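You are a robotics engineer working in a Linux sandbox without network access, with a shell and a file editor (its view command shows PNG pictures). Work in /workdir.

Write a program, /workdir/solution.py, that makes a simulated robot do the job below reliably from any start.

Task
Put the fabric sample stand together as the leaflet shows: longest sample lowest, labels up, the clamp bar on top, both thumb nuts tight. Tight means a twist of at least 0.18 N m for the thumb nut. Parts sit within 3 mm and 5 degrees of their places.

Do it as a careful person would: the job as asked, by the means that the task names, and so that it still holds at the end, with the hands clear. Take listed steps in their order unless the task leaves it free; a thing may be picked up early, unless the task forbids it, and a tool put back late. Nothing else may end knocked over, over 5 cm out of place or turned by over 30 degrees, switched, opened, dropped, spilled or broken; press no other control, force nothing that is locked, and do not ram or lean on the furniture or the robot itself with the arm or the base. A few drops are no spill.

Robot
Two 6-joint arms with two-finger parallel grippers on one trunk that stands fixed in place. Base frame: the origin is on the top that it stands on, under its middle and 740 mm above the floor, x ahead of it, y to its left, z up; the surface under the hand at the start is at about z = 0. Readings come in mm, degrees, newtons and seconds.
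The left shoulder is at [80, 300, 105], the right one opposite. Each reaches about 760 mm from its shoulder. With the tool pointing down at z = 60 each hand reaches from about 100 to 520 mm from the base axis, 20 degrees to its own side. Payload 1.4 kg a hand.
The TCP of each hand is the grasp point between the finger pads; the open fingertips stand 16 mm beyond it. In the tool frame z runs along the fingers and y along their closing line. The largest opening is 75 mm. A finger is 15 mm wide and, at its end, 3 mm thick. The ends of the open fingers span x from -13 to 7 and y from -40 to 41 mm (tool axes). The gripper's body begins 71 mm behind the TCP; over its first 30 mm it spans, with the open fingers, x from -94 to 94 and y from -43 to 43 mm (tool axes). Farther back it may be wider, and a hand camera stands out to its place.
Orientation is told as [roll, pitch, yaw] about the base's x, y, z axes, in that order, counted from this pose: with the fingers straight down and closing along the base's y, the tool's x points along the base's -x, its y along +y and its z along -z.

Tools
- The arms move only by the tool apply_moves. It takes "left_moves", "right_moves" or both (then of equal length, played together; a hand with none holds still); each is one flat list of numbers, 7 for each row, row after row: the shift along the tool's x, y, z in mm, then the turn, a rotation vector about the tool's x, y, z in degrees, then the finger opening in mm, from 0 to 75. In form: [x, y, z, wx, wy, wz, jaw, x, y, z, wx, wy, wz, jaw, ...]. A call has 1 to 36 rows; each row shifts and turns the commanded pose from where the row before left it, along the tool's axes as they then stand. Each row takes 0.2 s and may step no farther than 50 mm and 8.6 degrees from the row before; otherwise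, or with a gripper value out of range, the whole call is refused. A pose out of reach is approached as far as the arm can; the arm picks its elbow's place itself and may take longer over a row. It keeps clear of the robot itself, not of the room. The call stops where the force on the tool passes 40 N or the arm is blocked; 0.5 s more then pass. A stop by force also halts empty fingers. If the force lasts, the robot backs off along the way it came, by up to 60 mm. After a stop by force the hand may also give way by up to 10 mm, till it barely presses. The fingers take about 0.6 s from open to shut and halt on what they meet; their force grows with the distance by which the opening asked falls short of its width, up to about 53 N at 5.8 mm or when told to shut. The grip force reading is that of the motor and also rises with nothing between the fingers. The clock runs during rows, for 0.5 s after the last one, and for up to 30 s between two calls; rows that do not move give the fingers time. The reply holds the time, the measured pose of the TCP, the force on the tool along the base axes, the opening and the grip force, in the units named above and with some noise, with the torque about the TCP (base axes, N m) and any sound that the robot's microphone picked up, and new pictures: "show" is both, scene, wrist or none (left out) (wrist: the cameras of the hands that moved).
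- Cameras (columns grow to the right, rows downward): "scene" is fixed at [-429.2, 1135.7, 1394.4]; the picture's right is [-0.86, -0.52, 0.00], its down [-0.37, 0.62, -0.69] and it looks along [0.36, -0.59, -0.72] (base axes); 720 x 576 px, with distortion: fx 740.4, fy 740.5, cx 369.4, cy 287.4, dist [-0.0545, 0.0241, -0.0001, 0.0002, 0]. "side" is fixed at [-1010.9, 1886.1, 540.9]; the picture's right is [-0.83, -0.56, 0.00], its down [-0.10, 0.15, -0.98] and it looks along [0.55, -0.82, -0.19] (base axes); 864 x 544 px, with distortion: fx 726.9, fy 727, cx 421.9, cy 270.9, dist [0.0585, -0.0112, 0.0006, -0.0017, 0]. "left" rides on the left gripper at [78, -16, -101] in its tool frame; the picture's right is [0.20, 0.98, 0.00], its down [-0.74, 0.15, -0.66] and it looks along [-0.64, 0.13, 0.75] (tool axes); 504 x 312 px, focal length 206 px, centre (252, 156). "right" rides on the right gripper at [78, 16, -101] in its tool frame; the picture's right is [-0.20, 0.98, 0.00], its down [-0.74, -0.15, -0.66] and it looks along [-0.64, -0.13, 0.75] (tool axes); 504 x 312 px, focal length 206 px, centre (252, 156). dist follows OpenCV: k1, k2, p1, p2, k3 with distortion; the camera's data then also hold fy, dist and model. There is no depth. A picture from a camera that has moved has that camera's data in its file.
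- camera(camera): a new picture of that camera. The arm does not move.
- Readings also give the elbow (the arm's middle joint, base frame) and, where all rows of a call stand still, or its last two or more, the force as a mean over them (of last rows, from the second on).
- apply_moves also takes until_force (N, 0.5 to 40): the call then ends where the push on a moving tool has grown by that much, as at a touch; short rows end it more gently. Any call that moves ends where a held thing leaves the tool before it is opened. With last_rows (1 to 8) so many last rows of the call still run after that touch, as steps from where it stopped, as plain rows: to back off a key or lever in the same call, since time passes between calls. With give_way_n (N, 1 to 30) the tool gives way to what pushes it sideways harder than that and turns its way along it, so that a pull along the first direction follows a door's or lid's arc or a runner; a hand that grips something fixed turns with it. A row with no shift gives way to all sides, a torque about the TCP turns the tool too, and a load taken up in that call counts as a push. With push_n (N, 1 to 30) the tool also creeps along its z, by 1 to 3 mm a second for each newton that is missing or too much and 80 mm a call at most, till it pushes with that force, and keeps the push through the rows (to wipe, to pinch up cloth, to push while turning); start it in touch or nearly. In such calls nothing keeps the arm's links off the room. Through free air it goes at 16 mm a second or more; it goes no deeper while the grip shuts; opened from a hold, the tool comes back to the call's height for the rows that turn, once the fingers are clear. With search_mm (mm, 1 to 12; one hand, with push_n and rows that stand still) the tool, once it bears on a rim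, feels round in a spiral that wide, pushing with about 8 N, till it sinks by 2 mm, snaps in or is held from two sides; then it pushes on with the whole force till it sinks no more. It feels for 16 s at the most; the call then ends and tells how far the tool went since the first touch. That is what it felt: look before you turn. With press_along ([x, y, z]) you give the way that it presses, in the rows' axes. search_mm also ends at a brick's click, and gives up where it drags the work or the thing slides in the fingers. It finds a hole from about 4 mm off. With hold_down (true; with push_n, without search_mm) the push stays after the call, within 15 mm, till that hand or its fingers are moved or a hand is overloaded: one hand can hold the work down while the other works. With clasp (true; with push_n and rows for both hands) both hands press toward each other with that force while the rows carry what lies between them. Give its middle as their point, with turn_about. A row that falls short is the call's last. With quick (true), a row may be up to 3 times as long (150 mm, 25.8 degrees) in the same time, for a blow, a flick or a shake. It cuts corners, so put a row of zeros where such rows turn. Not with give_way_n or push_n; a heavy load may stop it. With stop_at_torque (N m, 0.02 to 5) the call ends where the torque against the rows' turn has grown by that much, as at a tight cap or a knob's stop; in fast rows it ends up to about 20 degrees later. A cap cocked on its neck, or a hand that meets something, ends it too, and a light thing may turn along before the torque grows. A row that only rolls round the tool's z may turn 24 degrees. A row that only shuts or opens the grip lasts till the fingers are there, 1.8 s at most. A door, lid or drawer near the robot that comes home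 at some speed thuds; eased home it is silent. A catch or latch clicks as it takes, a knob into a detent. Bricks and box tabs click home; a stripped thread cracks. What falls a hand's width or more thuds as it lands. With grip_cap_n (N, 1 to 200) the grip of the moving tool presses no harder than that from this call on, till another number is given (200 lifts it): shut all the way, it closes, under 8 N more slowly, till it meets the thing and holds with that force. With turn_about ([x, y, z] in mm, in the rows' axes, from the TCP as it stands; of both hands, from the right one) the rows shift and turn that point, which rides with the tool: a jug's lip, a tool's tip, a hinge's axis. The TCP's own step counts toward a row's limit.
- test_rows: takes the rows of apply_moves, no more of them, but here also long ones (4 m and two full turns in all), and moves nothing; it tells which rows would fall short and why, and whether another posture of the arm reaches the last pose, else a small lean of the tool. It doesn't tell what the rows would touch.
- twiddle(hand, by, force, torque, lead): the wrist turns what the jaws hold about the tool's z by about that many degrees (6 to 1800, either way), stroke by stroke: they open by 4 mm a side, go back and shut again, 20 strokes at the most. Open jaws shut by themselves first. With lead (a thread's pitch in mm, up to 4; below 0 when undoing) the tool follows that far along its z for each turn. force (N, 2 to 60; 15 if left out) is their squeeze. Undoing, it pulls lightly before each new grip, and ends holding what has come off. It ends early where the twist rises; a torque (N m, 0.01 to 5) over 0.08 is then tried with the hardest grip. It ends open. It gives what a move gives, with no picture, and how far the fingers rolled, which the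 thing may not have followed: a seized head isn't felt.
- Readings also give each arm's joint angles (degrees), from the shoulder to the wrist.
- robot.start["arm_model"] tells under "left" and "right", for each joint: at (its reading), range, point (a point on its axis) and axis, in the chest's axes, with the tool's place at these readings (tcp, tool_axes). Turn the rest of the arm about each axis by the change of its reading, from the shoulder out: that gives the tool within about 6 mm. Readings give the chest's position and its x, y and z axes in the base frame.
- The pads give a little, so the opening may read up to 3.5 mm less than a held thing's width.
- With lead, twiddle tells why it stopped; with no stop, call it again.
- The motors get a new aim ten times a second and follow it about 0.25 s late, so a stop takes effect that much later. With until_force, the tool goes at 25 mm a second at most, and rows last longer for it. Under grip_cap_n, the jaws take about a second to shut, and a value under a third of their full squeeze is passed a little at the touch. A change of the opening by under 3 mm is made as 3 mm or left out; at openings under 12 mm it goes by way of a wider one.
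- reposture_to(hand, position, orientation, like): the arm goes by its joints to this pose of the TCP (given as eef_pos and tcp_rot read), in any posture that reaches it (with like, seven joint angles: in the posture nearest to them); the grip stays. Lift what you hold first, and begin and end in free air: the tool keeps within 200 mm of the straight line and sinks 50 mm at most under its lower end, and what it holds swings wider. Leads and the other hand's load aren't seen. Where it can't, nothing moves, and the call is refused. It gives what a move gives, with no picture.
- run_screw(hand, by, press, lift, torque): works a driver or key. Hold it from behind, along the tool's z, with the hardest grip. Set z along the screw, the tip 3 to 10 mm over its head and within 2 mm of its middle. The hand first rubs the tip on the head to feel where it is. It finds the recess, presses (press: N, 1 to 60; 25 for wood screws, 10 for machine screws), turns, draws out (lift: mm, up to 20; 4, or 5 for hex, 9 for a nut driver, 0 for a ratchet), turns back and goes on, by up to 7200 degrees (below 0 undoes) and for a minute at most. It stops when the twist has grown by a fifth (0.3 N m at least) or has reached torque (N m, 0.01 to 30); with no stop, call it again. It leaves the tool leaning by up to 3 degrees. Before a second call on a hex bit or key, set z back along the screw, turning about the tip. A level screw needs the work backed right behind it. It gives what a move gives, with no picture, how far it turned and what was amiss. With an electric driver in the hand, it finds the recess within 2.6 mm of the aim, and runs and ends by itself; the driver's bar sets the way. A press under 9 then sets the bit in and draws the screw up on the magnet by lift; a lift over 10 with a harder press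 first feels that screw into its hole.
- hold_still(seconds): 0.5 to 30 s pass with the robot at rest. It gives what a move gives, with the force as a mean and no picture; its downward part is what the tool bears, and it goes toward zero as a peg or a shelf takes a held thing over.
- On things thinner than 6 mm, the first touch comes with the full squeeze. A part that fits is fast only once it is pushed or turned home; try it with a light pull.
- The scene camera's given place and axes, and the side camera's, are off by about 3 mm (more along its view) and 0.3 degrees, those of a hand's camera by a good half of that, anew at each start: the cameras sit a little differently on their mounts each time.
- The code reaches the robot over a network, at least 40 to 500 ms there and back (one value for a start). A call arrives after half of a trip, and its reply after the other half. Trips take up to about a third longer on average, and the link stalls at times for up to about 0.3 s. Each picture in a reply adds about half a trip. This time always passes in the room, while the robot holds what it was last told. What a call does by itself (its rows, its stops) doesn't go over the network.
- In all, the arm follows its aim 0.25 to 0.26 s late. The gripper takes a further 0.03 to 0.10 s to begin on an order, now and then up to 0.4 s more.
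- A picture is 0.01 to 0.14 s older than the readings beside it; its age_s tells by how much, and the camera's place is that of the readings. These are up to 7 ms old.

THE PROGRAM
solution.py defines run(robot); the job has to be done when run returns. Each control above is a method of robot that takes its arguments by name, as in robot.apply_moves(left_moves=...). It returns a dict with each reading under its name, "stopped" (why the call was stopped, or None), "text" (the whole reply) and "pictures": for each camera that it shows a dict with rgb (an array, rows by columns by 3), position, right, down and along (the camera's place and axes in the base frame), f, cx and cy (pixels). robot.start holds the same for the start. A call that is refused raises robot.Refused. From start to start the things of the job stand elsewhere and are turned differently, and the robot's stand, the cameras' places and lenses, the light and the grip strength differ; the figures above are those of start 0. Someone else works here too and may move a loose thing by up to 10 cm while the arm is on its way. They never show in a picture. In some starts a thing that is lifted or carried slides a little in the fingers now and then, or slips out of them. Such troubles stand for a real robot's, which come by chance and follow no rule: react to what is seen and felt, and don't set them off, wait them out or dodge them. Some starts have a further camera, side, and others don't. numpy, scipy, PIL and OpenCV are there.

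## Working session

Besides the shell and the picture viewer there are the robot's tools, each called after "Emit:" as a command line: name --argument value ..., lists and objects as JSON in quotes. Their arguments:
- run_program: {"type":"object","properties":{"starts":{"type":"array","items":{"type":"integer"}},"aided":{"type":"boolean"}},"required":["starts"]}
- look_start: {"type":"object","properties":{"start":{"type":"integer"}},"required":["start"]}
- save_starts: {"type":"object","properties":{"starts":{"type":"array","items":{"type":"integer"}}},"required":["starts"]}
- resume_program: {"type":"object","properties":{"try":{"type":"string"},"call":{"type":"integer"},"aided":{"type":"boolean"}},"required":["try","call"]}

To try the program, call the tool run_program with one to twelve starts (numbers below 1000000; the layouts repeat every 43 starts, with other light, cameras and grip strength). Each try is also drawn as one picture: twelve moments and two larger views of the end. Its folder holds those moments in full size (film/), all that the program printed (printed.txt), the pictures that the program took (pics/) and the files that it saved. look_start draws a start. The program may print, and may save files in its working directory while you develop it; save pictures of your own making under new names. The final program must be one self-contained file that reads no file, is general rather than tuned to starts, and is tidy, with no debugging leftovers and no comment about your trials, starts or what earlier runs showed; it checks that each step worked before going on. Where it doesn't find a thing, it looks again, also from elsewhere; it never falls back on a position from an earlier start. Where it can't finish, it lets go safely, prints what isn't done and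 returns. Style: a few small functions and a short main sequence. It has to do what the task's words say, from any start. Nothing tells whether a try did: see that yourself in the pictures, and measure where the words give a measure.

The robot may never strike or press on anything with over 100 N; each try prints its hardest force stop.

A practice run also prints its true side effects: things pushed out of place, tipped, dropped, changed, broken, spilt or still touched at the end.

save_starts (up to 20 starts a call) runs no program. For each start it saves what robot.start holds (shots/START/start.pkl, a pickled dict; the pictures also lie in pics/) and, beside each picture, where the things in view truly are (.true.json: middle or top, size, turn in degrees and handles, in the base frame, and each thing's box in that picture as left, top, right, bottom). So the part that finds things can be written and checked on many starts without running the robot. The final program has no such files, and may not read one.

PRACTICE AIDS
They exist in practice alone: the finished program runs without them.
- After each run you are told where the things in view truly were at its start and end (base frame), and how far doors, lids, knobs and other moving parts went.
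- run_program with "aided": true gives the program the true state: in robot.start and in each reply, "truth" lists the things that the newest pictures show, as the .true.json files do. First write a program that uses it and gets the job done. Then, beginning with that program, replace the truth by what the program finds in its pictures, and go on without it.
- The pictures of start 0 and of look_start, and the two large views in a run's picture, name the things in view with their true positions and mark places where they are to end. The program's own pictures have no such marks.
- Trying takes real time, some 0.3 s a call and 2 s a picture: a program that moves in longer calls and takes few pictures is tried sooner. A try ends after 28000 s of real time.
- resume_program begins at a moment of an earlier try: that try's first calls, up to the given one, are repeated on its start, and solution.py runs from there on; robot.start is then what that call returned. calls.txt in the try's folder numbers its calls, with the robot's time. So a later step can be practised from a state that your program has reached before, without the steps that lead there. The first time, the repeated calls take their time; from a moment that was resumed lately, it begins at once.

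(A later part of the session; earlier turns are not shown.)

Emit:
run_program --starts '[358,381,378,346,349,352,354,361,365,369,373,380]' --aided true

```text
start 358: the program ran to its end; ended at 1233 s after 500 calls; force stops 0; side effects: none; picture: runs/034_start358/film.png
truly, at the start (base frame, mm): fabric sample middle [353.0, -576.0, 4.0], turned 169.0 degrees; fabric sample middle [133.0, -122.0, 4.0], turned 23.0 degrees; fabric sample middle [341.0, 235.0, 4.0], turned -59.0 degrees; fabric sample middle [423.0, -354.0, 4.0], turned -74.0 degrees; fabric sample middle [382.0, -3.0, 4.0], turned 74.0 degrees; fabric sample middle [484.0, -621.0, 4.0], turned -139.0 degrees; fabric sample middle [125.0, -422.0, 4.0], turned -8.0 degrees; clamp bar middle [213.0, -298.0, 5.0], turned 74.0 degrees; thumb nut middle [447.0, 94.0, 9.0], turned 107.0 degrees; thumb nut middle [249.0, 123.0, 9.0], turned -81.0 degrees; model trunk middle [475.0, 620.0, 16.0], turned -90.0 degrees; sample stand foot middle [365.0, -180.0, 49.0], turned -90.0 degrees
truly, at the end (base frame, mm): fabric sample middle [363.0, -182.0, 24.0], turned -89.0 degrees; fabric sample middle [373.0, -181.0, 32.0], turned -90.0 degrees; fabric sample middle [383.0, -180.0, 40.0], turned -90.0 degrees; fabric sample middle [393.0, -181.0, 48.0], turned -90.0 degrees; fabric sample middle [405.0, -179.0, 56.0], turned -91.0 degrees; fabric sample middle [414.0, -180.0, 64.0], turned -90.0 degrees; fabric sample middle [425.0, -180.0, 72.0], turned -90.0 degrees; clamp bar middle [436.0, -180.0, 81.0], turned 91.0 degrees; thumb nut middle [463.0, -221.0, 29.0], turned 77.0 degrees; thumb nut middle [249.0, 123.0, 9.0], turned -81.0 degrees; sample stand foot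 middle [365.0, -180.0, 49.0], turned -90.0 degrees; sample stand leaflet middle [664.0, -192.0, 133.0], turned -93.0 degrees
the navy sample isn't where it was
dropped teal 
dropped green
the grey sample has been moved
dropped grey 
dropped clamp
dropped first
the first thumb nut isn't where it was
the first thumb nut isn't where it was
the first thumb nut isn't where it was
solution.py:1325: RuntimeWarning: invalid value encountered in scalar divide
  closed += facing * np.clip(light.min() / np.median(light) - 0.55, -0.3, 0.3)
the first thumb nut isn't where it was
the first thumb nut isn't where it was
the first thumb nut isn't where it was
the first thumb nut isn't where it was
the first thumb nut isn't where it was
the first thumb nut isn't where it was
the first thumb nut isn't where it was
the first thumb nut isn't where it was
the first thumb nut isn't where it was
the first thumb nut isn't where it was
^^
  File "solution.py", line 1764, in assemble
    self.search([foot, part])
    ~~~~~~~~~~~^^^^^^^^^^^^^^
  File "solution.py", line 1705, in search
    self.attempt(self.look_from, *places.pop(np.argmin(misses)))
    ~~~~~~~~~~~~^^^^^^^^^^^^^^^^^^^^^^^^^^^^^^^^^^^^^^^^^^^^^^^^
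  File "solution.py", line 1807, in g
    if before: before(*a,**k)
               ~~~~~~^^^^^^^^
  File "solution.py", line 1840, in keep
    if time.time()-T0>LIMIT or R.troubles>14: raise RuntimeError('dev limit')
                                              ^^^^^^^^^^^^^^^^^^^^^^^^^^^^^^^
RuntimeError: dev limit

start 381: the program ran to its end; ended at 919 s after 396 calls; force stops 0; side effects: none; picture: runs/034_start381/film.png
truly, at the start (base frame, mm): fabric sample middle [401.0, -203.0, 4.0], turned -92.0 degrees; fabric sample middle [379.0, 137.0, 4.0], turned -96.0 degrees; fabric sample middle [531.0, 399.0, 4.0], turned 97.0 degrees; fabric sample middle [453.0, -109.0, 4.0], turned -92.0 degrees; fabric sample middle [428.0, 233.0, 4.0], turned -79.0 degrees; fabric sample middle [535.0, -357.0, 4.0], turned 104.0 degrees; fabric sample middle [259.0, -340.0, 4.0], turned -28.0 degrees; clamp bar middle [196.0, -199.0, 5.0], turned -133.0 degrees; thumb nut middle [544.0, 92.0, 9.0], turned -90.0 degrees; thumb nut middle [127.0, 241.0, 9.0], turned -11.0 degrees; sample stand foot middle [365.0, 20.0, 49.0], turned -90.0 degrees; sample stand leaflet middle [685.0, 10.0, 133.0], turned -91.0 degrees
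truly, at the end (base frame, mm): fabric sample middle [361.0, 21.0, 24.0], turned -89.0 degrees; fabric sample middle [373.0, 22.0, 32.0], turned -89.0 degrees; fabric sample middle [382.0, 22.0, 40.0], turned -89.0 degrees; fabric sample middle [394.0, 22.0, 48.0], turned -89.0 degrees; fabric sample middle [404.0, 22.0, 56.0], turned -89.0 degrees; fabric sample middle [415.0, 22.0, 64.0], turned -89.0 degrees; fabric sample middle [424.0, 23.0, 72.0], turned -89.0 degrees; clamp bar middle [436.0, 22.0, 81.0], turned -89.0 degrees; thumb nut middle [544.0, 92.0, 9.0], turned -90.0 degrees; thumb nut middle [165.0, 226.0, 9.0], turned -11.0 degrees; sample stand foot middle [365.0, 21.0, 49.0], turned -89.0 degrees; model armchair middle [255.0, 820.0, 26.0], turned -90.0 degrees; model tree middle [340.0, 820.0, 32.0], turned -90.0 degrees
the right arm was stopped
the left arm was stopped
the right arm was stopped
the right arm was stopped
dropped yello
the left arm has no free way
the right arm has no free way
the right arm has no free way
the right arm has no free way
the right arm has no free way
the right arm has no free way
the right arm has no free way
the right arm has no free way
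the right arm has no free way
the right arm has no free way
the right arm has no free way
t)
    ~~~~~~~~~~~~^^^^^^
  File "solution.py", line 1766, in assemble
    self.attempt(*((self.fasten, part) if part.where == "stand" else (self.advance, part, attempt > 0)))
    ~~~~~~~~~~~~^^^^^^^^^^^^^^^^^^^^^^^^^^^^^^^^^^^^^^^^^^^^^^^^^^^^^^^^^^^^^^^^^^^^^^^^^^^^^^^^^^^^^^^^
  File "solution.py", line 1807, in g
    if before: before(*a,**k)
               ~~~~~~^^^^^^^^
  File "solution.py", line 1840, in keep
    if time.time()-T0>LIMIT or R.troubles>14: raise RuntimeError('dev limit')
                                              ^^^^^^^^^^^^^^^^^^^^^^^^^^^^^^^
RuntimeError: dev limit

start 378: the program ran to its end; ended at 969 s after 465 calls; force stops 0; side effects: none; picture: runs/034_start378/film.png
truly, at the start (base frame, mm): fabric sample middle [543.0, -311.0, 4.0], turned -45.0 degrees; fabric sample middle [214.0, -127.0, 4.0], turned 138.0 degrees; fabric sample middle [141.0, 204.0, 4.0], turned 143.0 degrees; fabric sample middle [513.0, -209.0, 4.0], turned -50.0 degrees; fabric sample middle [221.0, 53.0, 4.0], turned -73.0 degrees; fabric sample middle [805.0, -216.0, 4.0], turned 179.0 degrees; fabric sample middle [296.0, -477.0, 4.0], turned 45.0 degrees; clamp bar middle [661.0, -429.0, 5.0], turned 172.0 degrees; thumb nut middle [95.0, -51.0, 9.0], turned 113.0 degrees; thumb nut middle [329.0, 16.0, 9.0], turned 79.0 degrees; sample stand leaflet middle [586.0, 71.0, 133.0], turned -42.0 degrees; sample stand foot middle [385.0, -152.0, 49.0], turned -45.0 degrees
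truly, at the end (base frame, mm): fabric sample middle [383.0, -155.0, 24.0], turned -44.0 degrees; fabric sample middle [391.0, -147.0, 32.0], turned -44.0 degrees; fabric sample middle [398.0, -139.0, 40.0], turned -45.0 degrees; fabric sample middle [405.0, -132.0, 48.0], turned -45.0 degrees; fabric sample middle [413.0, -124.0, 56.0], turned -45.0 degrees; fabric sample middle [421.0, -117.0, 64.0], turned -44.0 degrees; fabric sample middle [428.0, -109.0, 72.0], turned -45.0 degrees; clamp bar middle [435.0, -102.0, 81.0], turned -45.0 degrees; thumb nut middle [95.0, -51.0, 9.0], turned 113.0 degrees; thumb nut middle [724.0, -384.0, 14.0], turned -62.0 degrees; sample stand foot middle [385.0, -152.0, 49.0], turned -45.0 degrees; model trunk middle [-103.0, 491.0, 16.0], turned -45.0 degrees; sample stand leaflet middle [586.0, 71.0, 133.0], turned -42.0 degrees
dropped teal 
dropped green
dropped yello
neither arm can get at the yellow sample
the beige sample isn't where it was
the beige sample has been moved
the clamp bar has been moved
dropped first
the first thumb nut isn't where it was
the first thumb nut isn't where it was
the first thumb nut isn't where it was
the first thumb nut isn't where it was
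the first thumb nut isn't where it was
the first thumb nut isn't where it was
the first thumb nut isn't where it was
the first thumb nut isn't where it was
the first thumb nut isn't where it was
the first thumb nut isn't where it was
the first thumb nut isn't where it was
^^
  File "solution.py", line 1764, in assemble
    self.search([foot, part])
    ~~~~~~~~~~~^^^^^^^^^^^^^^
  File "solution.py", line 1705, in search
    self.attempt(self.look_from, *places.pop(np.argmin(misses)))
    ~~~~~~~~~~~~^^^^^^^^^^^^^^^^^^^^^^^^^^^^^^^^^^^^^^^^^^^^^^^^
  File "solution.py", line 1807, in g
    if before: before(*a,**k)
               ~~~~~~^^^^^^^^
  File "solution.py", line 1840, in keep
    if time.time()-T0>LIMIT or R.troubles>14: raise RuntimeError('dev limit')
                                              ^^^^^^^^^^^^^^^^^^^^^^^^^^^^^^^
RuntimeError: dev limit

start 346: the program ran to its end; ended at 424 s after 171 calls; force stops 0; side effects: none; picture: runs/034_start346/film.png
truly, at the start (base frame, mm): fabric sample middle [395.0, -393.0, 4.0], turned 170.0 degrees; fabric sample middle [278.0, 117.0, 4.0], turned -94.0 degrees; fabric sample middle [262.0, 373.0, 4.0], turned 62.0 degrees; fabric sample middle [386.0, -183.0, 4.0], turned 92.0 degrees; fabric sample middle [437.0, 216.0, 4.0], turned -86.0 degrees; fabric sample middle [521.0, -422.0, 4.0], turned 17.0 degrees; fabric sample middle [219.0, -351.0, 4.0], turned -12.0 degrees; clamp bar middle [212.0, -185.0, 5.0], turned -21.0 degrees; thumb nut middle [421.0, 308.0, 9.0], turned -23.0 degrees; thumb nut middle [536.0, 94.0, 9.0], turned 48.0 degrees; sample stand foot middle [365.0, -30.0, 49.0], turned -90.0 degrees; sample stand leaflet middle [678.0, -54.0, 133.0],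 turned -91.0 degrees
truly, at the end (base frame, mm): fabric sample middle [362.0, -29.0, 24.0], turned -90.0 degrees; fabric sample middle [332.0, -105.0, 4.0], turned -90.0 degrees; fabric sample middle [262.0, 373.0, 4.0], turned 62.0 degrees; fabric sample middle [386.0, -183.0, 4.0], turned 92.0 degrees; fabric sample middle [437.0, 216.0, 4.0], turned -86.0 degrees; fabric sample middle [521.0, -422.0, 4.0], turned 17.0 degrees; fabric sample middle [219.0, -351.0, 4.0], turned -12.0 degrees; clamp bar middle [212.0, -185.0, 5.0], turned -21.0 degrees; thumb nut middle [421.0, 308.0, 9.0], turned -23.0 degrees; thumb nut middle [536.0, 94.0, 9.0], turned 48.0 degrees; model trunk middle [475.0, 770.0, 16.0], turned -90.0 degrees
the navy sample has been moved
dropped navy 
dropped teal 
neither arm can get at the teal sample
neither arm can get at the teal sample
neither arm can get at the teal sample
neither arm can get at the teal sample
neither arm can get at the teal sample
neither arm can get at the teal sample
neither arm can get at the teal sample
neither arm can get at the teal sample
neither arm can get at the teal sample
neither arm can get at the teal sample
neither arm can get at the teal sample
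neither arm can get at the teal sample
Not finished: the teal sample can't be fitted. Still to be fitted: teal sample, green sample, yellow sample, red sample, beige sample, grey sample, clamp bar, first thumb nut, second thumb nut

start 349: the program ran to its end; ended at 900 s after 349 calls; force stops 0; side effects: none; picture: runs/034_start349/film.png
truly, at the start (base frame, mm): fabric sample middle [349.0, -119.0, 4.0], turned -86.0 degrees; fabric sample middle [296.0, 249.0, 4.0], turned -85.0 degrees; fabric sample middle [412.0, 477.0, 4.0], turned -93.0 degrees; fabric sample middle [452.0, 21.0, 4.0], turned -92.0 degrees; fabric sample middle [375.0, 381.0, 4.0], turned -99.0 degrees; fabric sample middle [551.0, -217.0, 4.0], turned 4.0 degrees; fabric sample middle [239.0, -242.0, 4.0], turned -53.0 degrees; clamp bar middle [116.0, 53.0, 5.0], turned 39.0 degrees; thumb nut middle [216.0, 498.0, 9.0], turned -162.0 degrees; thumb nut middle [527.0, 295.0, 9.0], turned -142.0 degrees; sample stand foot middle [365.0, 120.0, 49.0], turned -90.0 degrees; sample stand leaflet middle [687.0, 193.0, 133.0], turned -89.0 degrees
truly, at the end (base frame, mm): fabric sample middle [363.0, 119.0, 24.0], turned 91.0 degrees; fabric sample middle [373.0, 120.0, 32.0], turned -90.0 degrees; fabric sample middle [383.0, 120.0, 40.0], turned -90.0 degrees; fabric sample middle [393.0, 120.0, 48.0], turned -89.0 degrees; fabric sample middle [404.0, 136.0, 77.0], turned -89.0 degrees; fabric sample middle [551.0, -217.0, 4.0], turned 4.0 degrees; fabric sample middle [239.0, -242.0, 4.0], turned -53.0 degrees; clamp bar middle [116.0, 53.0, 5.0], turned 39.0 degrees; thumb nut middle [216.0, 498.0, 9.0], turned -162.0 degrees; thumb nut middle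 [527.0, 295.0, 9.0], turned -142.0 degrees; sample stand foot middle [365.0, 120.0, 49.0], turned -90.0 degrees; sample stand leaflet middle [687.0, 193.0, 133.0], turned -89.0 degrees
dropped navy 
dropped green
the green sample has been moved
dropped red s
the red sample isn't where it was
the red sample isn't where it was
the red sample isn't where it was
the red sample isn't where it was
the red sample isn't where it was
the red sample isn't where it was
the red sample isn't where it was
the red sample isn't where it was
the red sample isn't where it was
the red sample isn't where it was
the red sample isn't where it was
the red sample isn't where it was
the red sample isn't where it was
the red sample isn't where it was
^^
  File "solution.py", line 1764, in assemble
    self.search([foot, part])
    ~~~~~~~~~~~^^^^^^^^^^^^^^
  File "solution.py", line 1705, in search
    self.attempt(self.look_from, *places.pop(np.argmin(misses)))
    ~~~~~~~~~~~~^^^^^^^^^^^^^^^^^^^^^^^^^^^^^^^^^^^^^^^^^^^^^^^^
  File "solution.py", line 1807, in g
    if before: before(*a,**k)
               ~~~~~~^^^^^^^^
  File "solution.py", line 1840, in keep
    if time.time()-T0>LIMIT or R.troubles>14: raise RuntimeError('dev limit')
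                                              ^^^^^^^^^^^^^^^^^^^^^^^^^^^^^^^
RuntimeError: dev limit

start 352: the program ran to its end; ended at 1445 s after 621 calls; force stops 0; side effects: none; picture: runs/034_start352/film.png
truly, at the start (base frame, mm): fabric sample middle [399.0, -424.0, 4.0], turned 116.0 degrees; fabric sample middle [344.0, 152.0, 4.0], turned 78.0 degrees; fabric sample middle [204.0, 367.0, 4.0], turned 16.0 degrees; fabric sample middle [418.0, -86.0, 4.0], turned -88.0 degrees; fabric sample middle [430.0, 248.0, 4.0], turned -85.0 degrees; fabric sample middle [465.0, -267.0, 4.0], turned 53.0 degrees; fabric sample middle [227.0, -398.0, 4.0], turned -172.0 degrees; clamp bar middle [275.0, -204.0, 5.0], turned 38.0 degrees; thumb nut middle [173.0, 100.0, 9.0], turned -120.0 degrees; thumb nut middle [495.0, 178.0, 9.0], turned -96.0 degrees; sample stand foot middle [365.0, 20.0, 49.0], turned -90.0 degrees; sample stand leaflet middle [667.0, 52.0, 133.0], turned -86.0 degrees
truly, at the end (base frame, mm): fabric sample middle [363.0, 19.0, 24.0], turned -89.0 degrees; fabric sample middle [372.0, 20.0, 32.0], turned -90.0 degrees; fabric sample middle [383.0, 20.0, 40.0], turned -90.0 degrees; fabric sample middle [393.0, 20.0, 48.0], turned -90.0 degrees; fabric sample middle [405.0, 20.0, 56.0], turned -89.0 degrees; fabric sample middle [414.0, 20.0, 64.0], turned -89.0 degrees; fabric sample middle [425.0, 20.0, 72.0], turned -89.0 degrees; clamp bar middle [435.0, 21.0, 81.0], turned 90.0 degrees; thumb nut middle [264.0, -102.0, 9.0], turned 88.0 degrees; thumb nut middle [495.0, 178.0, 9.0], turned -96.0 degrees; model armchair middle [255.0, 820.0, 26.0], turned -90.0 degrees; model tree middle [340.0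, 820.0, 32.0], turned -90.0 degrees
dropped navy 
dropped red s
the red sample has been moved
dropped beige
dropped grey 
dropped first
the fingers didn't close on the first thumb nut as they should
the fingers didn't close on the first thumb nut as they should
the left arm was stopped
the left arm was stopped
the left arm was stopped
Not finished: the first thumb nut can't be fitted. Still to be fitted: first thumb nut, second thumb nut

start 354: the program ran to its end; ended at 1484 s after 580 calls; force stops 0; side effects: none; picture: runs/034_start354/film.png
truly, at the start (base frame, mm): fabric sample middle [340.0, -314.0, 4.0], turned -88.0 degrees; fabric sample middle [269.0, 79.0, 4.0], turned 90.0 degrees; fabric sample middle [322.0, 241.0, 4.0], turned -90.0 degrees; fabric sample middle [451.0, -210.0, 4.0], turned -101.0 degrees; fabric sample middle [421.0, 150.0, 4.0], turned -91.0 degrees; fabric sample middle [464.0, -417.0, 4.0], turned -105.0 degrees; fabric sample middle [171.0, -424.0, 4.0], turned 39.0 degrees; clamp bar middle [229.0, -207.0, 5.0], turned 145.0 degrees; thumb nut middle [300.0, 177.0, 9.0], turned 134.0 degrees; thumb nut middle [295.0, 307.0, 9.0], turned -93.0 degrees; sample stand foot middle [365.0, -80.0, 49.0], turned -90.0 degrees; sample stand leaflet middle [682.0, -27.0, 133.0], turned -90.0 degrees; model tree middle [340.0, 720.0, 32.0], turned -90.0 degrees; model trunk middle [475.0, 720.0, 16.0], turned -90.0 degrees
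truly, at the end (base frame, mm): fabric sample middle [361.0, -80.0, 24.0], turned -90.0 degrees; fabric sample middle [372.0, -80.0, 32.0], turned -90.0 degrees; fabric sample middle [382.0, -80.0, 40.0], turned -90.0 degrees; fabric sample middle [393.0, -80.0, 48.0], turned -90.0 degrees; fabric sample middle [405.0, -80.0, 56.0], turned -90.0 degrees; fabric sample middle [414.0, -80.0, 64.0], turned -90.0 degrees; fabric sample middle [424.0, -80.0, 72.0], turned -90.0 degrees; clamp bar middle [435.0, -79.0, 81.0], turned 90.0 degrees; thumb nut middle [300.0, 177.0, 9.0], turned 134.0 degrees; thumb nut middle [239.0, 73.0, 9.0], turned 30.0 degrees; model armchair middle [255.0, 720.0, 26.0], turned -90.0 degrees; model tree middle [340.0, 720.0, 32.0], turned -90.0 degrees; model trunk middle [475.0, 720.0, 16.0], turned -90.0 degrees; sample stand foot middle [365.0, -80.0, 49.0], turned -90.0 degrees
the teal sample has been moved
dropped teal 
dropped green
dropped first
the first thumb nut isn't where it was
the first thumb nut isn't where it was
the first thumb nut isn't where it was
the first thumb nut isn't where it was
the first thumb nut isn't where it was
the first thumb nut isn't where it was
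the first thumb nut isn't where it was
Not finished: the first thumb nut can't be fitted. Still to be fitted: first thumb nut, second thumb nut

start 361: the program ran to its end; ended at 1923 s after 765 calls; force stops 1, the hardest at 40 N; side effects: none; picture: runs/034_start361/film.png
truly, at the start (base frame, mm): fabric sample middle [315.0, -393.0, 4.0], turned -95.0 degrees; fabric sample middle [375.0, -30.0, 4.0], turned -92.0 degrees; fabric sample middle [474.0, 186.0, 4.0], turned 90.0 degrees; fabric sample middle [425.0, -292.0, 4.0], turned 99.0 degrees; fabric sample middle [357.0, 76.0, 4.0], turned 75.0 degrees; fabric sample middle [353.0, -603.0, 4.0], turned -12.0 degrees; fabric sample middle [134.0, -483.0, 4.0], turned -93.0 degrees; clamp bar middle [549.0, -553.0, 5.0], turned 98.0 degrees; thumb nut middle [530.0, -52.0, 9.0], turned 168.0 degrees; thumb nut middle [377.0, -94.0, 9.0], turned -122.0 degrees; sample stand foot middle [365.0, -180.0, 49.0], turned -90.0 degrees; sample stand leaflet middle [685.0, -179.0, 133.0], turned -90.0 degrees; model tree middle [340.0, 620.0, 32.0], turned -90.0 degrees; model trunk middle [475.0, 620.0, 16.0], turned -90.0 degrees
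truly, at the end (base frame, mm): fabric sample middle [362.0, -181.0, 24.0], turned -89.0 degrees; fabric sample middle [373.0, -180.0, 32.0], turned -89.0 degrees; fabric sample middle [383.0, -181.0, 40.0], turned -90.0 degrees; fabric sample middle [394.0, -180.0, 48.0], turned -90.0 degrees; fabric sample middle [404.0, -180.0, 56.0], turned -90.0 degrees; fabric sample middle [414.0, -180.0, 64.0], turned -89.0 degrees; fabric sample middle [425.0, -180.0, 72.0], turned -90.0 degrees; clamp bar middle [436.0, -180.0, 81.0], turned -90.0 degrees; thumb nut middle [530.0, -52.0, 9.0], turned 168.0 degrees; thumb nut middle [300.0, 86.0, 9.0], turned -164.0 degrees; model tree middle [340.0, 620.0, 32.0], turned -90.0 degrees; sample stand foot middle [365.0, -180.0, 49.0], turned -90.0 degrees
dropped navy 
the teal sample isn't where it was
dropped teal 
the right arm was stopped
dropped green
dropped yello
dropped red s
dropped beige
dropped clamp
the fingers didn't close on the clamp bar as they should
the fingers didn't close on the clamp bar as they should
the clamp bar has been moved
neither arm can get at the clamp bar
the clamp bar isn't where it was
neither arm can get at the clamp bar
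dropped first
Not finished: the first thumb nut can't be fitted. Still to be fitted: first thumb nut, second thumb nut

start 365: the program ran to its end; ended at 2411 s after 836 calls; force stops 0; side effects: none; picture: runs/034_start365/film.png
truly, at the start (base frame, mm): fabric sample middle [353.0, -274.0, 4.0], turned -88.0 degrees; fabric sample middle [235.0, 129.0, 4.0], turned 87.0 degrees; fabric sample middle [257.0, 354.0, 4.0], turned 86.0 degrees; fabric sample middle [419.0, -173.0, 4.0], turned -111.0 degrees; fabric sample middle [456.0, 325.0, 4.0], turned -164.0 degrees; fabric sample middle [233.0, -415.0, 4.0], turned -133.0 degrees; fabric sample middle [508.0, -399.0, 4.0], turned 121.0 degrees; clamp bar middle [223.0, -156.0, 5.0], turned -50.0 degrees; thumb nut middle [148.0, 225.0, 9.0], turned 89.0 degrees; thumb nut middle [452.0, 122.0, 9.0], turned -57.0 degrees; sample stand foot middle [315.0, -30.0, 49.0], turned -90.0 degrees; sample stand leaflet middle [632.0, -4.0, 133.0], turned -90.0 degrees
truly, at the end (base frame, mm): fabric sample middle [312.0, -30.0, 24.0], turned -90.0 degrees; fabric sample middle [322.0, -29.0, 32.0], turned -91.0 degrees; fabric sample middle [332.0, -30.0, 40.0], turned -90.0 degrees; fabric sample middle [419.0, -173.0, 4.0], turned -111.0 degrees; fabric sample middle [456.0, 325.0, 4.0], turned -164.0 degrees; fabric sample middle [233.0, -415.0, 4.0], turned -133.0 degrees; fabric sample middle [508.0, -399.0, 4.0], turned 121.0 degrees; clamp bar middle [223.0, -156.0, 5.0], turned -50.0 degrees; thumb nut middle [148.0, 225.0, 9.0], turned 89.0 degrees; thumb nut middle [452.0, 122.0, 9.0], turned -57.0 degrees; sample stand foot middle [315.0, -30.0, 49.0], turned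 -90.0 degrees; sample stand leaflet middle [632.0, -4.0, 133.0], turned -90.0 degrees; model trunk middle [425.0, 770.0, 16.0], turned -90.0 degrees
the right arm was stopped
the navy sample isn't where it was
the navy sample isn't where it was
the navy sample isn't where it was
the navy sample isn't where it was
the navy sample isn't where it was
the navy sample isn't where it was
the navy sample has been moved
the navy sample has been moved
the navy sample isn't where it was
the right arm was stopped
t)
    ~~~~~~~~~~~~^^^^^^
  File "solution.py", line 1766, in assemble
    self.attempt(*((self.fasten, part) if part.where == "stand" else (self.advance, part, attempt > 0)))
    ~~~~~~~~~~~~^^^^^^^^^^^^^^^^^^^^^^^^^^^^^^^^^^^^^^^^^^^^^^^^^^^^^^^^^^^^^^^^^^^^^^^^^^^^^^^^^^^^^^^^
  File "solution.py", line 1807, in g
    if before: before(*a,**k)
               ~~~~~~^^^^^^^^
  File "solution.py", line 1840, in keep
    if time.time()-T0>LIMIT or R.troubles>14: raise RuntimeError('dev limit')
                                              ^^^^^^^^^^^^^^^^^^^^^^^^^^^^^^^
RuntimeError: dev limit

start 369: the program ran to its end; ended at 1539 s after 632 calls; force stops 0; side effects: none; picture: runs/034_start369/film.png
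truly, at the start (base frame, mm): fabric sample middle [352.0, -249.0, 4.0], turned -90.0 degrees; fabric sample middle [348.0, 119.0, 4.0], turned -96.0 degrees; fabric sample middle [336.0, 394.0, 4.0], turned -40.0 degrees; fabric sample middle [441.0, -164.0, 4.0], turned -90.0 degrees; fabric sample middle [460.0, 204.0, 4.0], turned -92.0 degrees; fabric sample middle [461.0, -447.0, 4.0], turned -146.0 degrees; fabric sample middle [214.0, -374.0, 4.0], turned -7.0 degrees; clamp bar middle [216.0, -169.0, 5.0], turned -91.0 degrees; thumb nut middle [163.0, 24.0, 9.0], turned 170.0 degrees; sample stand foot middle [365.0, -30.0, 49.0], turned -90.0 degrees; sample stand leaflet middle [672.0, -116.0, 133.0], turned -95.0 degrees
truly, at the end (base frame, mm): fabric sample middle [363.0, -31.0, 24.0], turned -90.0 degrees; fabric sample middle [372.0, -30.0, 32.0], turned -90.0 degrees; fabric sample middle [382.0, -31.0, 40.0], turned -89.0 degrees; fabric sample middle [393.0, -31.0, 48.0], turned -89.0 degrees; fabric sample middle [405.0, -30.0, 56.0], turned -90.0 degrees; fabric sample middle [414.0, -30.0, 64.0], turned -90.0 degrees; fabric sample middle [424.0, -30.0, 72.0], turned -89.0 degrees; clamp bar middle [436.0, -30.0, 81.0], turned -90.0 degrees; thumb nut middle [289.0, 44.0, 9.0], turned 165.0 degrees; thumb nut middle [187.0, 134.0, 9.0], turned -150.0 degrees; model trunk middle [475.0, 770.0, 16.0], turned -90.0 degrees
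dropped teal 
dropped green
dropped yello
the yellow sample isn't where it was
the yellow sample isn't where it was
the yellow sample has been moved
the yellow sample has been moved
dropped red s
dropped beige
dropped first
the first thumb nut isn't where it was
Not finished: the first thumb nut can't be fitted. Still to be fitted: first thumb nut, second thumb nut

start 373: the program ran to its end; ended at 602 s after 259 calls; force stops 0; side effects: none; picture: runs/034_start373/film.png
truly, at the start (base frame, mm): fabric sample middle [269.0, -49.0, 4.0], turned 88.0 degrees; fabric sample middle [293.0, 278.0, 4.0], turned -98.0 degrees; fabric sample middle [154.0, 599.0, 4.0], turned 91.0 degrees; fabric sample middle [339.0, 51.0, 4.0], turned -107.0 degrees; fabric sample middle [224.0, 436.0, 4.0], turned -68.0 degrees; fabric sample middle [481.0, -151.0, 4.0], turned -39.0 degrees; fabric sample middle [328.0, -176.0, 4.0], turned 166.0 degrees; clamp bar middle [68.0, -114.0, 5.0], turned 34.0 degrees; thumb nut middle [482.0, 295.0, 9.0], turned -102.0 degrees; thumb nut middle [430.0, 444.0, 9.0], turned -101.0 degrees; sample stand foot middle [315.0, 170.0, 49.0], turned -90.0 degrees; sample stand leaflet middle [626.0, 185.0, 133.0], turned -89.0 degrees
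truly, at the end (base frame, mm): fabric sample middle [311.0, 168.0, 24.0], turned -89.0 degrees; fabric sample middle [323.0, 169.0, 32.0], turned -89.0 degrees; fabric sample middle [332.0, 170.0, 40.0], turned -90.0 degrees; fabric sample middle [343.0, 170.0, 48.0], turned -90.0 degrees; fabric sample middle [355.0, 170.0, 56.0], turned -90.0 degrees; fabric sample middle [363.0, 257.0, 4.0], turned -90.0 degrees; fabric sample middle [328.0, -176.0, 4.0], turned 166.0 degrees; clamp bar middle [68.0, -114.0, 5.0], turned 34.0 degrees; thumb nut middle [482.0, 295.0, 9.0], turned -102.0 degrees; thumb nut middle [430.0, 444.0, 9.0], turned -101.0 degrees; sample stand foot middle [315.0, 170.0, 49.0], turned -90.0 degrees; sample stand leaflet middle [626.0, 185.0, 133.0], turned -89.0 degrees
the navy sample has been moved
dropped teal 
dropped beige
neither arm can get at the beige sample
neither arm can get at the beige sample
neither arm can get at the beige sample
neither arm can get at the beige sample
neither arm can get at the beige sample
neither arm can get at the beige sample
neither arm can get at the beige sample
neither arm can get at the beige sample
neither arm can get at the beige sample
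neither arm can get at the beige sample
neither arm can get at the beige sample
neither arm can get at the beige sample
neither arm can get at the beige sample
neither arm can get at the beige sample
Not finished: the beige sample can't be fitted. Still to be fitted: beige sample, grey sample, clamp bar, first thumb nut, second thumb nut
Traceback (most recent call last):
  File "solution.py", line 1856, in run
    try: main(R)
         ~~~~^^^
  File "solution.py", line 1790, in run
    job.attempt(job.park, job.arm.side)
    ~~~~~~~~~~~^^^^^^^^^^^^^^^^^^^^^^^^
  File "solution.py", line 1807, in g
    if before: before(*a,**k)
               ~~~~~~^^^^^^^^
  File "solution.py", line 1840, in keep
    if time.time()-T0>LIMIT or R.troubles>14: raise RuntimeError('dev limit')
                                              ^^^^^^^^^^^^^^^^^^^^^^^^^^^^^^^
RuntimeError: dev limit

start 380: the program ran to its end; ended at 542 s after 247 calls; force stops 0; side effects: none; picture: runs/034_start380/film.png
truly, at the start (base frame, mm): fabric sample middle [379.0, -212.0, 4.0], turned -93.0 degrees; fabric sample middle [427.0, 135.0, 4.0], turned -89.0 degrees; fabric sample middle [223.0, 224.0, 4.0], turned 6.0 degrees; fabric sample middle [436.0, -132.0, 4.0], turned -87.0 degrees; fabric sample middle [391.0, 385.0, 4.0], turned -161.0 degrees; fabric sample middle [567.0, -326.0, 4.0], turned -85.0 degrees; fabric sample middle [356.0, -406.0, 4.0], turned 145.0 degrees; clamp bar middle [186.0, -151.0, 5.0], turned -156.0 degrees; thumb nut middle [438.0, 200.0, 9.0], turned 7.0 degrees; thumb nut middle [476.0, -68.0, 9.0], turned -177.0 degrees; sample stand foot middle [365.0, 20.0, 49.0], turned -90.0 degrees; sample stand leaflet middle [680.0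, 28.0, 133.0], turned -92.0 degrees
truly, at the end (base frame, mm): fabric sample middle [362.0, 19.0, 24.0], turned -89.0 degrees; fabric sample middle [373.0, 20.0, 32.0], turned -90.0 degrees; fabric sample middle [382.0, 21.0, 40.0], turned -90.0 degrees; fabric sample middle [393.0, 21.0, 48.0], turned -90.0 degrees; fabric sample middle [413.0, 55.0, 44.0], turned -90.0 degrees; fabric sample middle [567.0, -326.0, 4.0], turned -85.0 degrees; fabric sample middle [356.0, -406.0, 4.0], turned 145.0 degrees; clamp bar middle [186.0, -151.0, 5.0], turned -156.0 degrees; thumb nut middle [438.0, 200.0, 9.0], turned 7.0 degrees; thumb nut middle [476.0, -68.0, 9.0], turned -177.0 degrees; sample stand foot middle [365.0, 20.0, 49.0], turned -90.0 degrees; sample stand leaflet middle [680.0, 28.0, 133.0], turned -92.0 degrees
dropped navy 
dropped yello
dropped red s
neither arm can get at the red sample
neither arm can get at the red sample
neither arm can get at the red sample
neither arm can get at the red sample
neither arm can get at the red sample
neither arm can get at the red sample
neither arm can get at the red sample
neither arm can get at the red sample
neither arm can get at the red sample
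neither arm can get at the red sample
neither arm can get at the red sample
neither arm can get at the red sample
neither arm can get at the red sample
neither arm can get at the red sample
neither arm can get at the red sample
Not finished: the red sample can't be fitted. Still to be fitted: red sample, beige sample, grey sample, clamp bar, first thumb nut, second thumb nut
Traceback (most recent call last):
  File "solution.py", line 1856, in run
    try: main(R)
         ~~~~^^^
  File "solution.py", line 1790, in run
    job.attempt(job.park, job.arm.side)
    ~~~~~~~~~~~^^^^^^^^^^^^^^^^^^^^^^^^
  File "solution.py", line 1807, in g
    if before: before(*a,**k)
               ~~~~~~^^^^^^^^
  File "solution.py", line 1840, in keep
    if time.time()-T0>LIMIT or R.troubles>14: raise RuntimeError('dev limit')
                                              ^^^^^^^^^^^^^^^^^^^^^^^^^^^^^^^
RuntimeError: dev limit
```

```bash
cd /workdir; wc -l src/*; cat build.py; ls runs | tail -30
```

```text
  136 src/a_geom.py
   71 src/b_parts.py
  221 src/c_view.py
  211 src/d_map.py
  334 src/e_plan.py
  169 src/f_arm.py
  196 src/g_find.py
  275 src/h_skills.py
  161 src/i_job.py
 1774 total
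import sys,glob
# build.py [extra files...]: joins src/[a-z]_*.py (+ extras) into solution.py
fs=sorted(glob.glob('/workdir/src/[a-y]_*.py'))+sys.argv[1:]
txt='\n\n'.join(open(f).read().rstrip('\n')+'\n' for f in fs)
open('/workdir/solution.py','w').write(txt)
032_start259
032_start284
032_start286
032_start295
032_start296
032_start298
033_start302
033_start315
033_start319
033_start323
033_start327
033_start328
033_start329
033_start332
033_start335
033_start338
033_start339
033_start341
034_start346
034_start349
034_start352
034_start354
034_start358
034_start361
034_start365
034_start369
034_start373
034_start378
034_start380
034_start381
```

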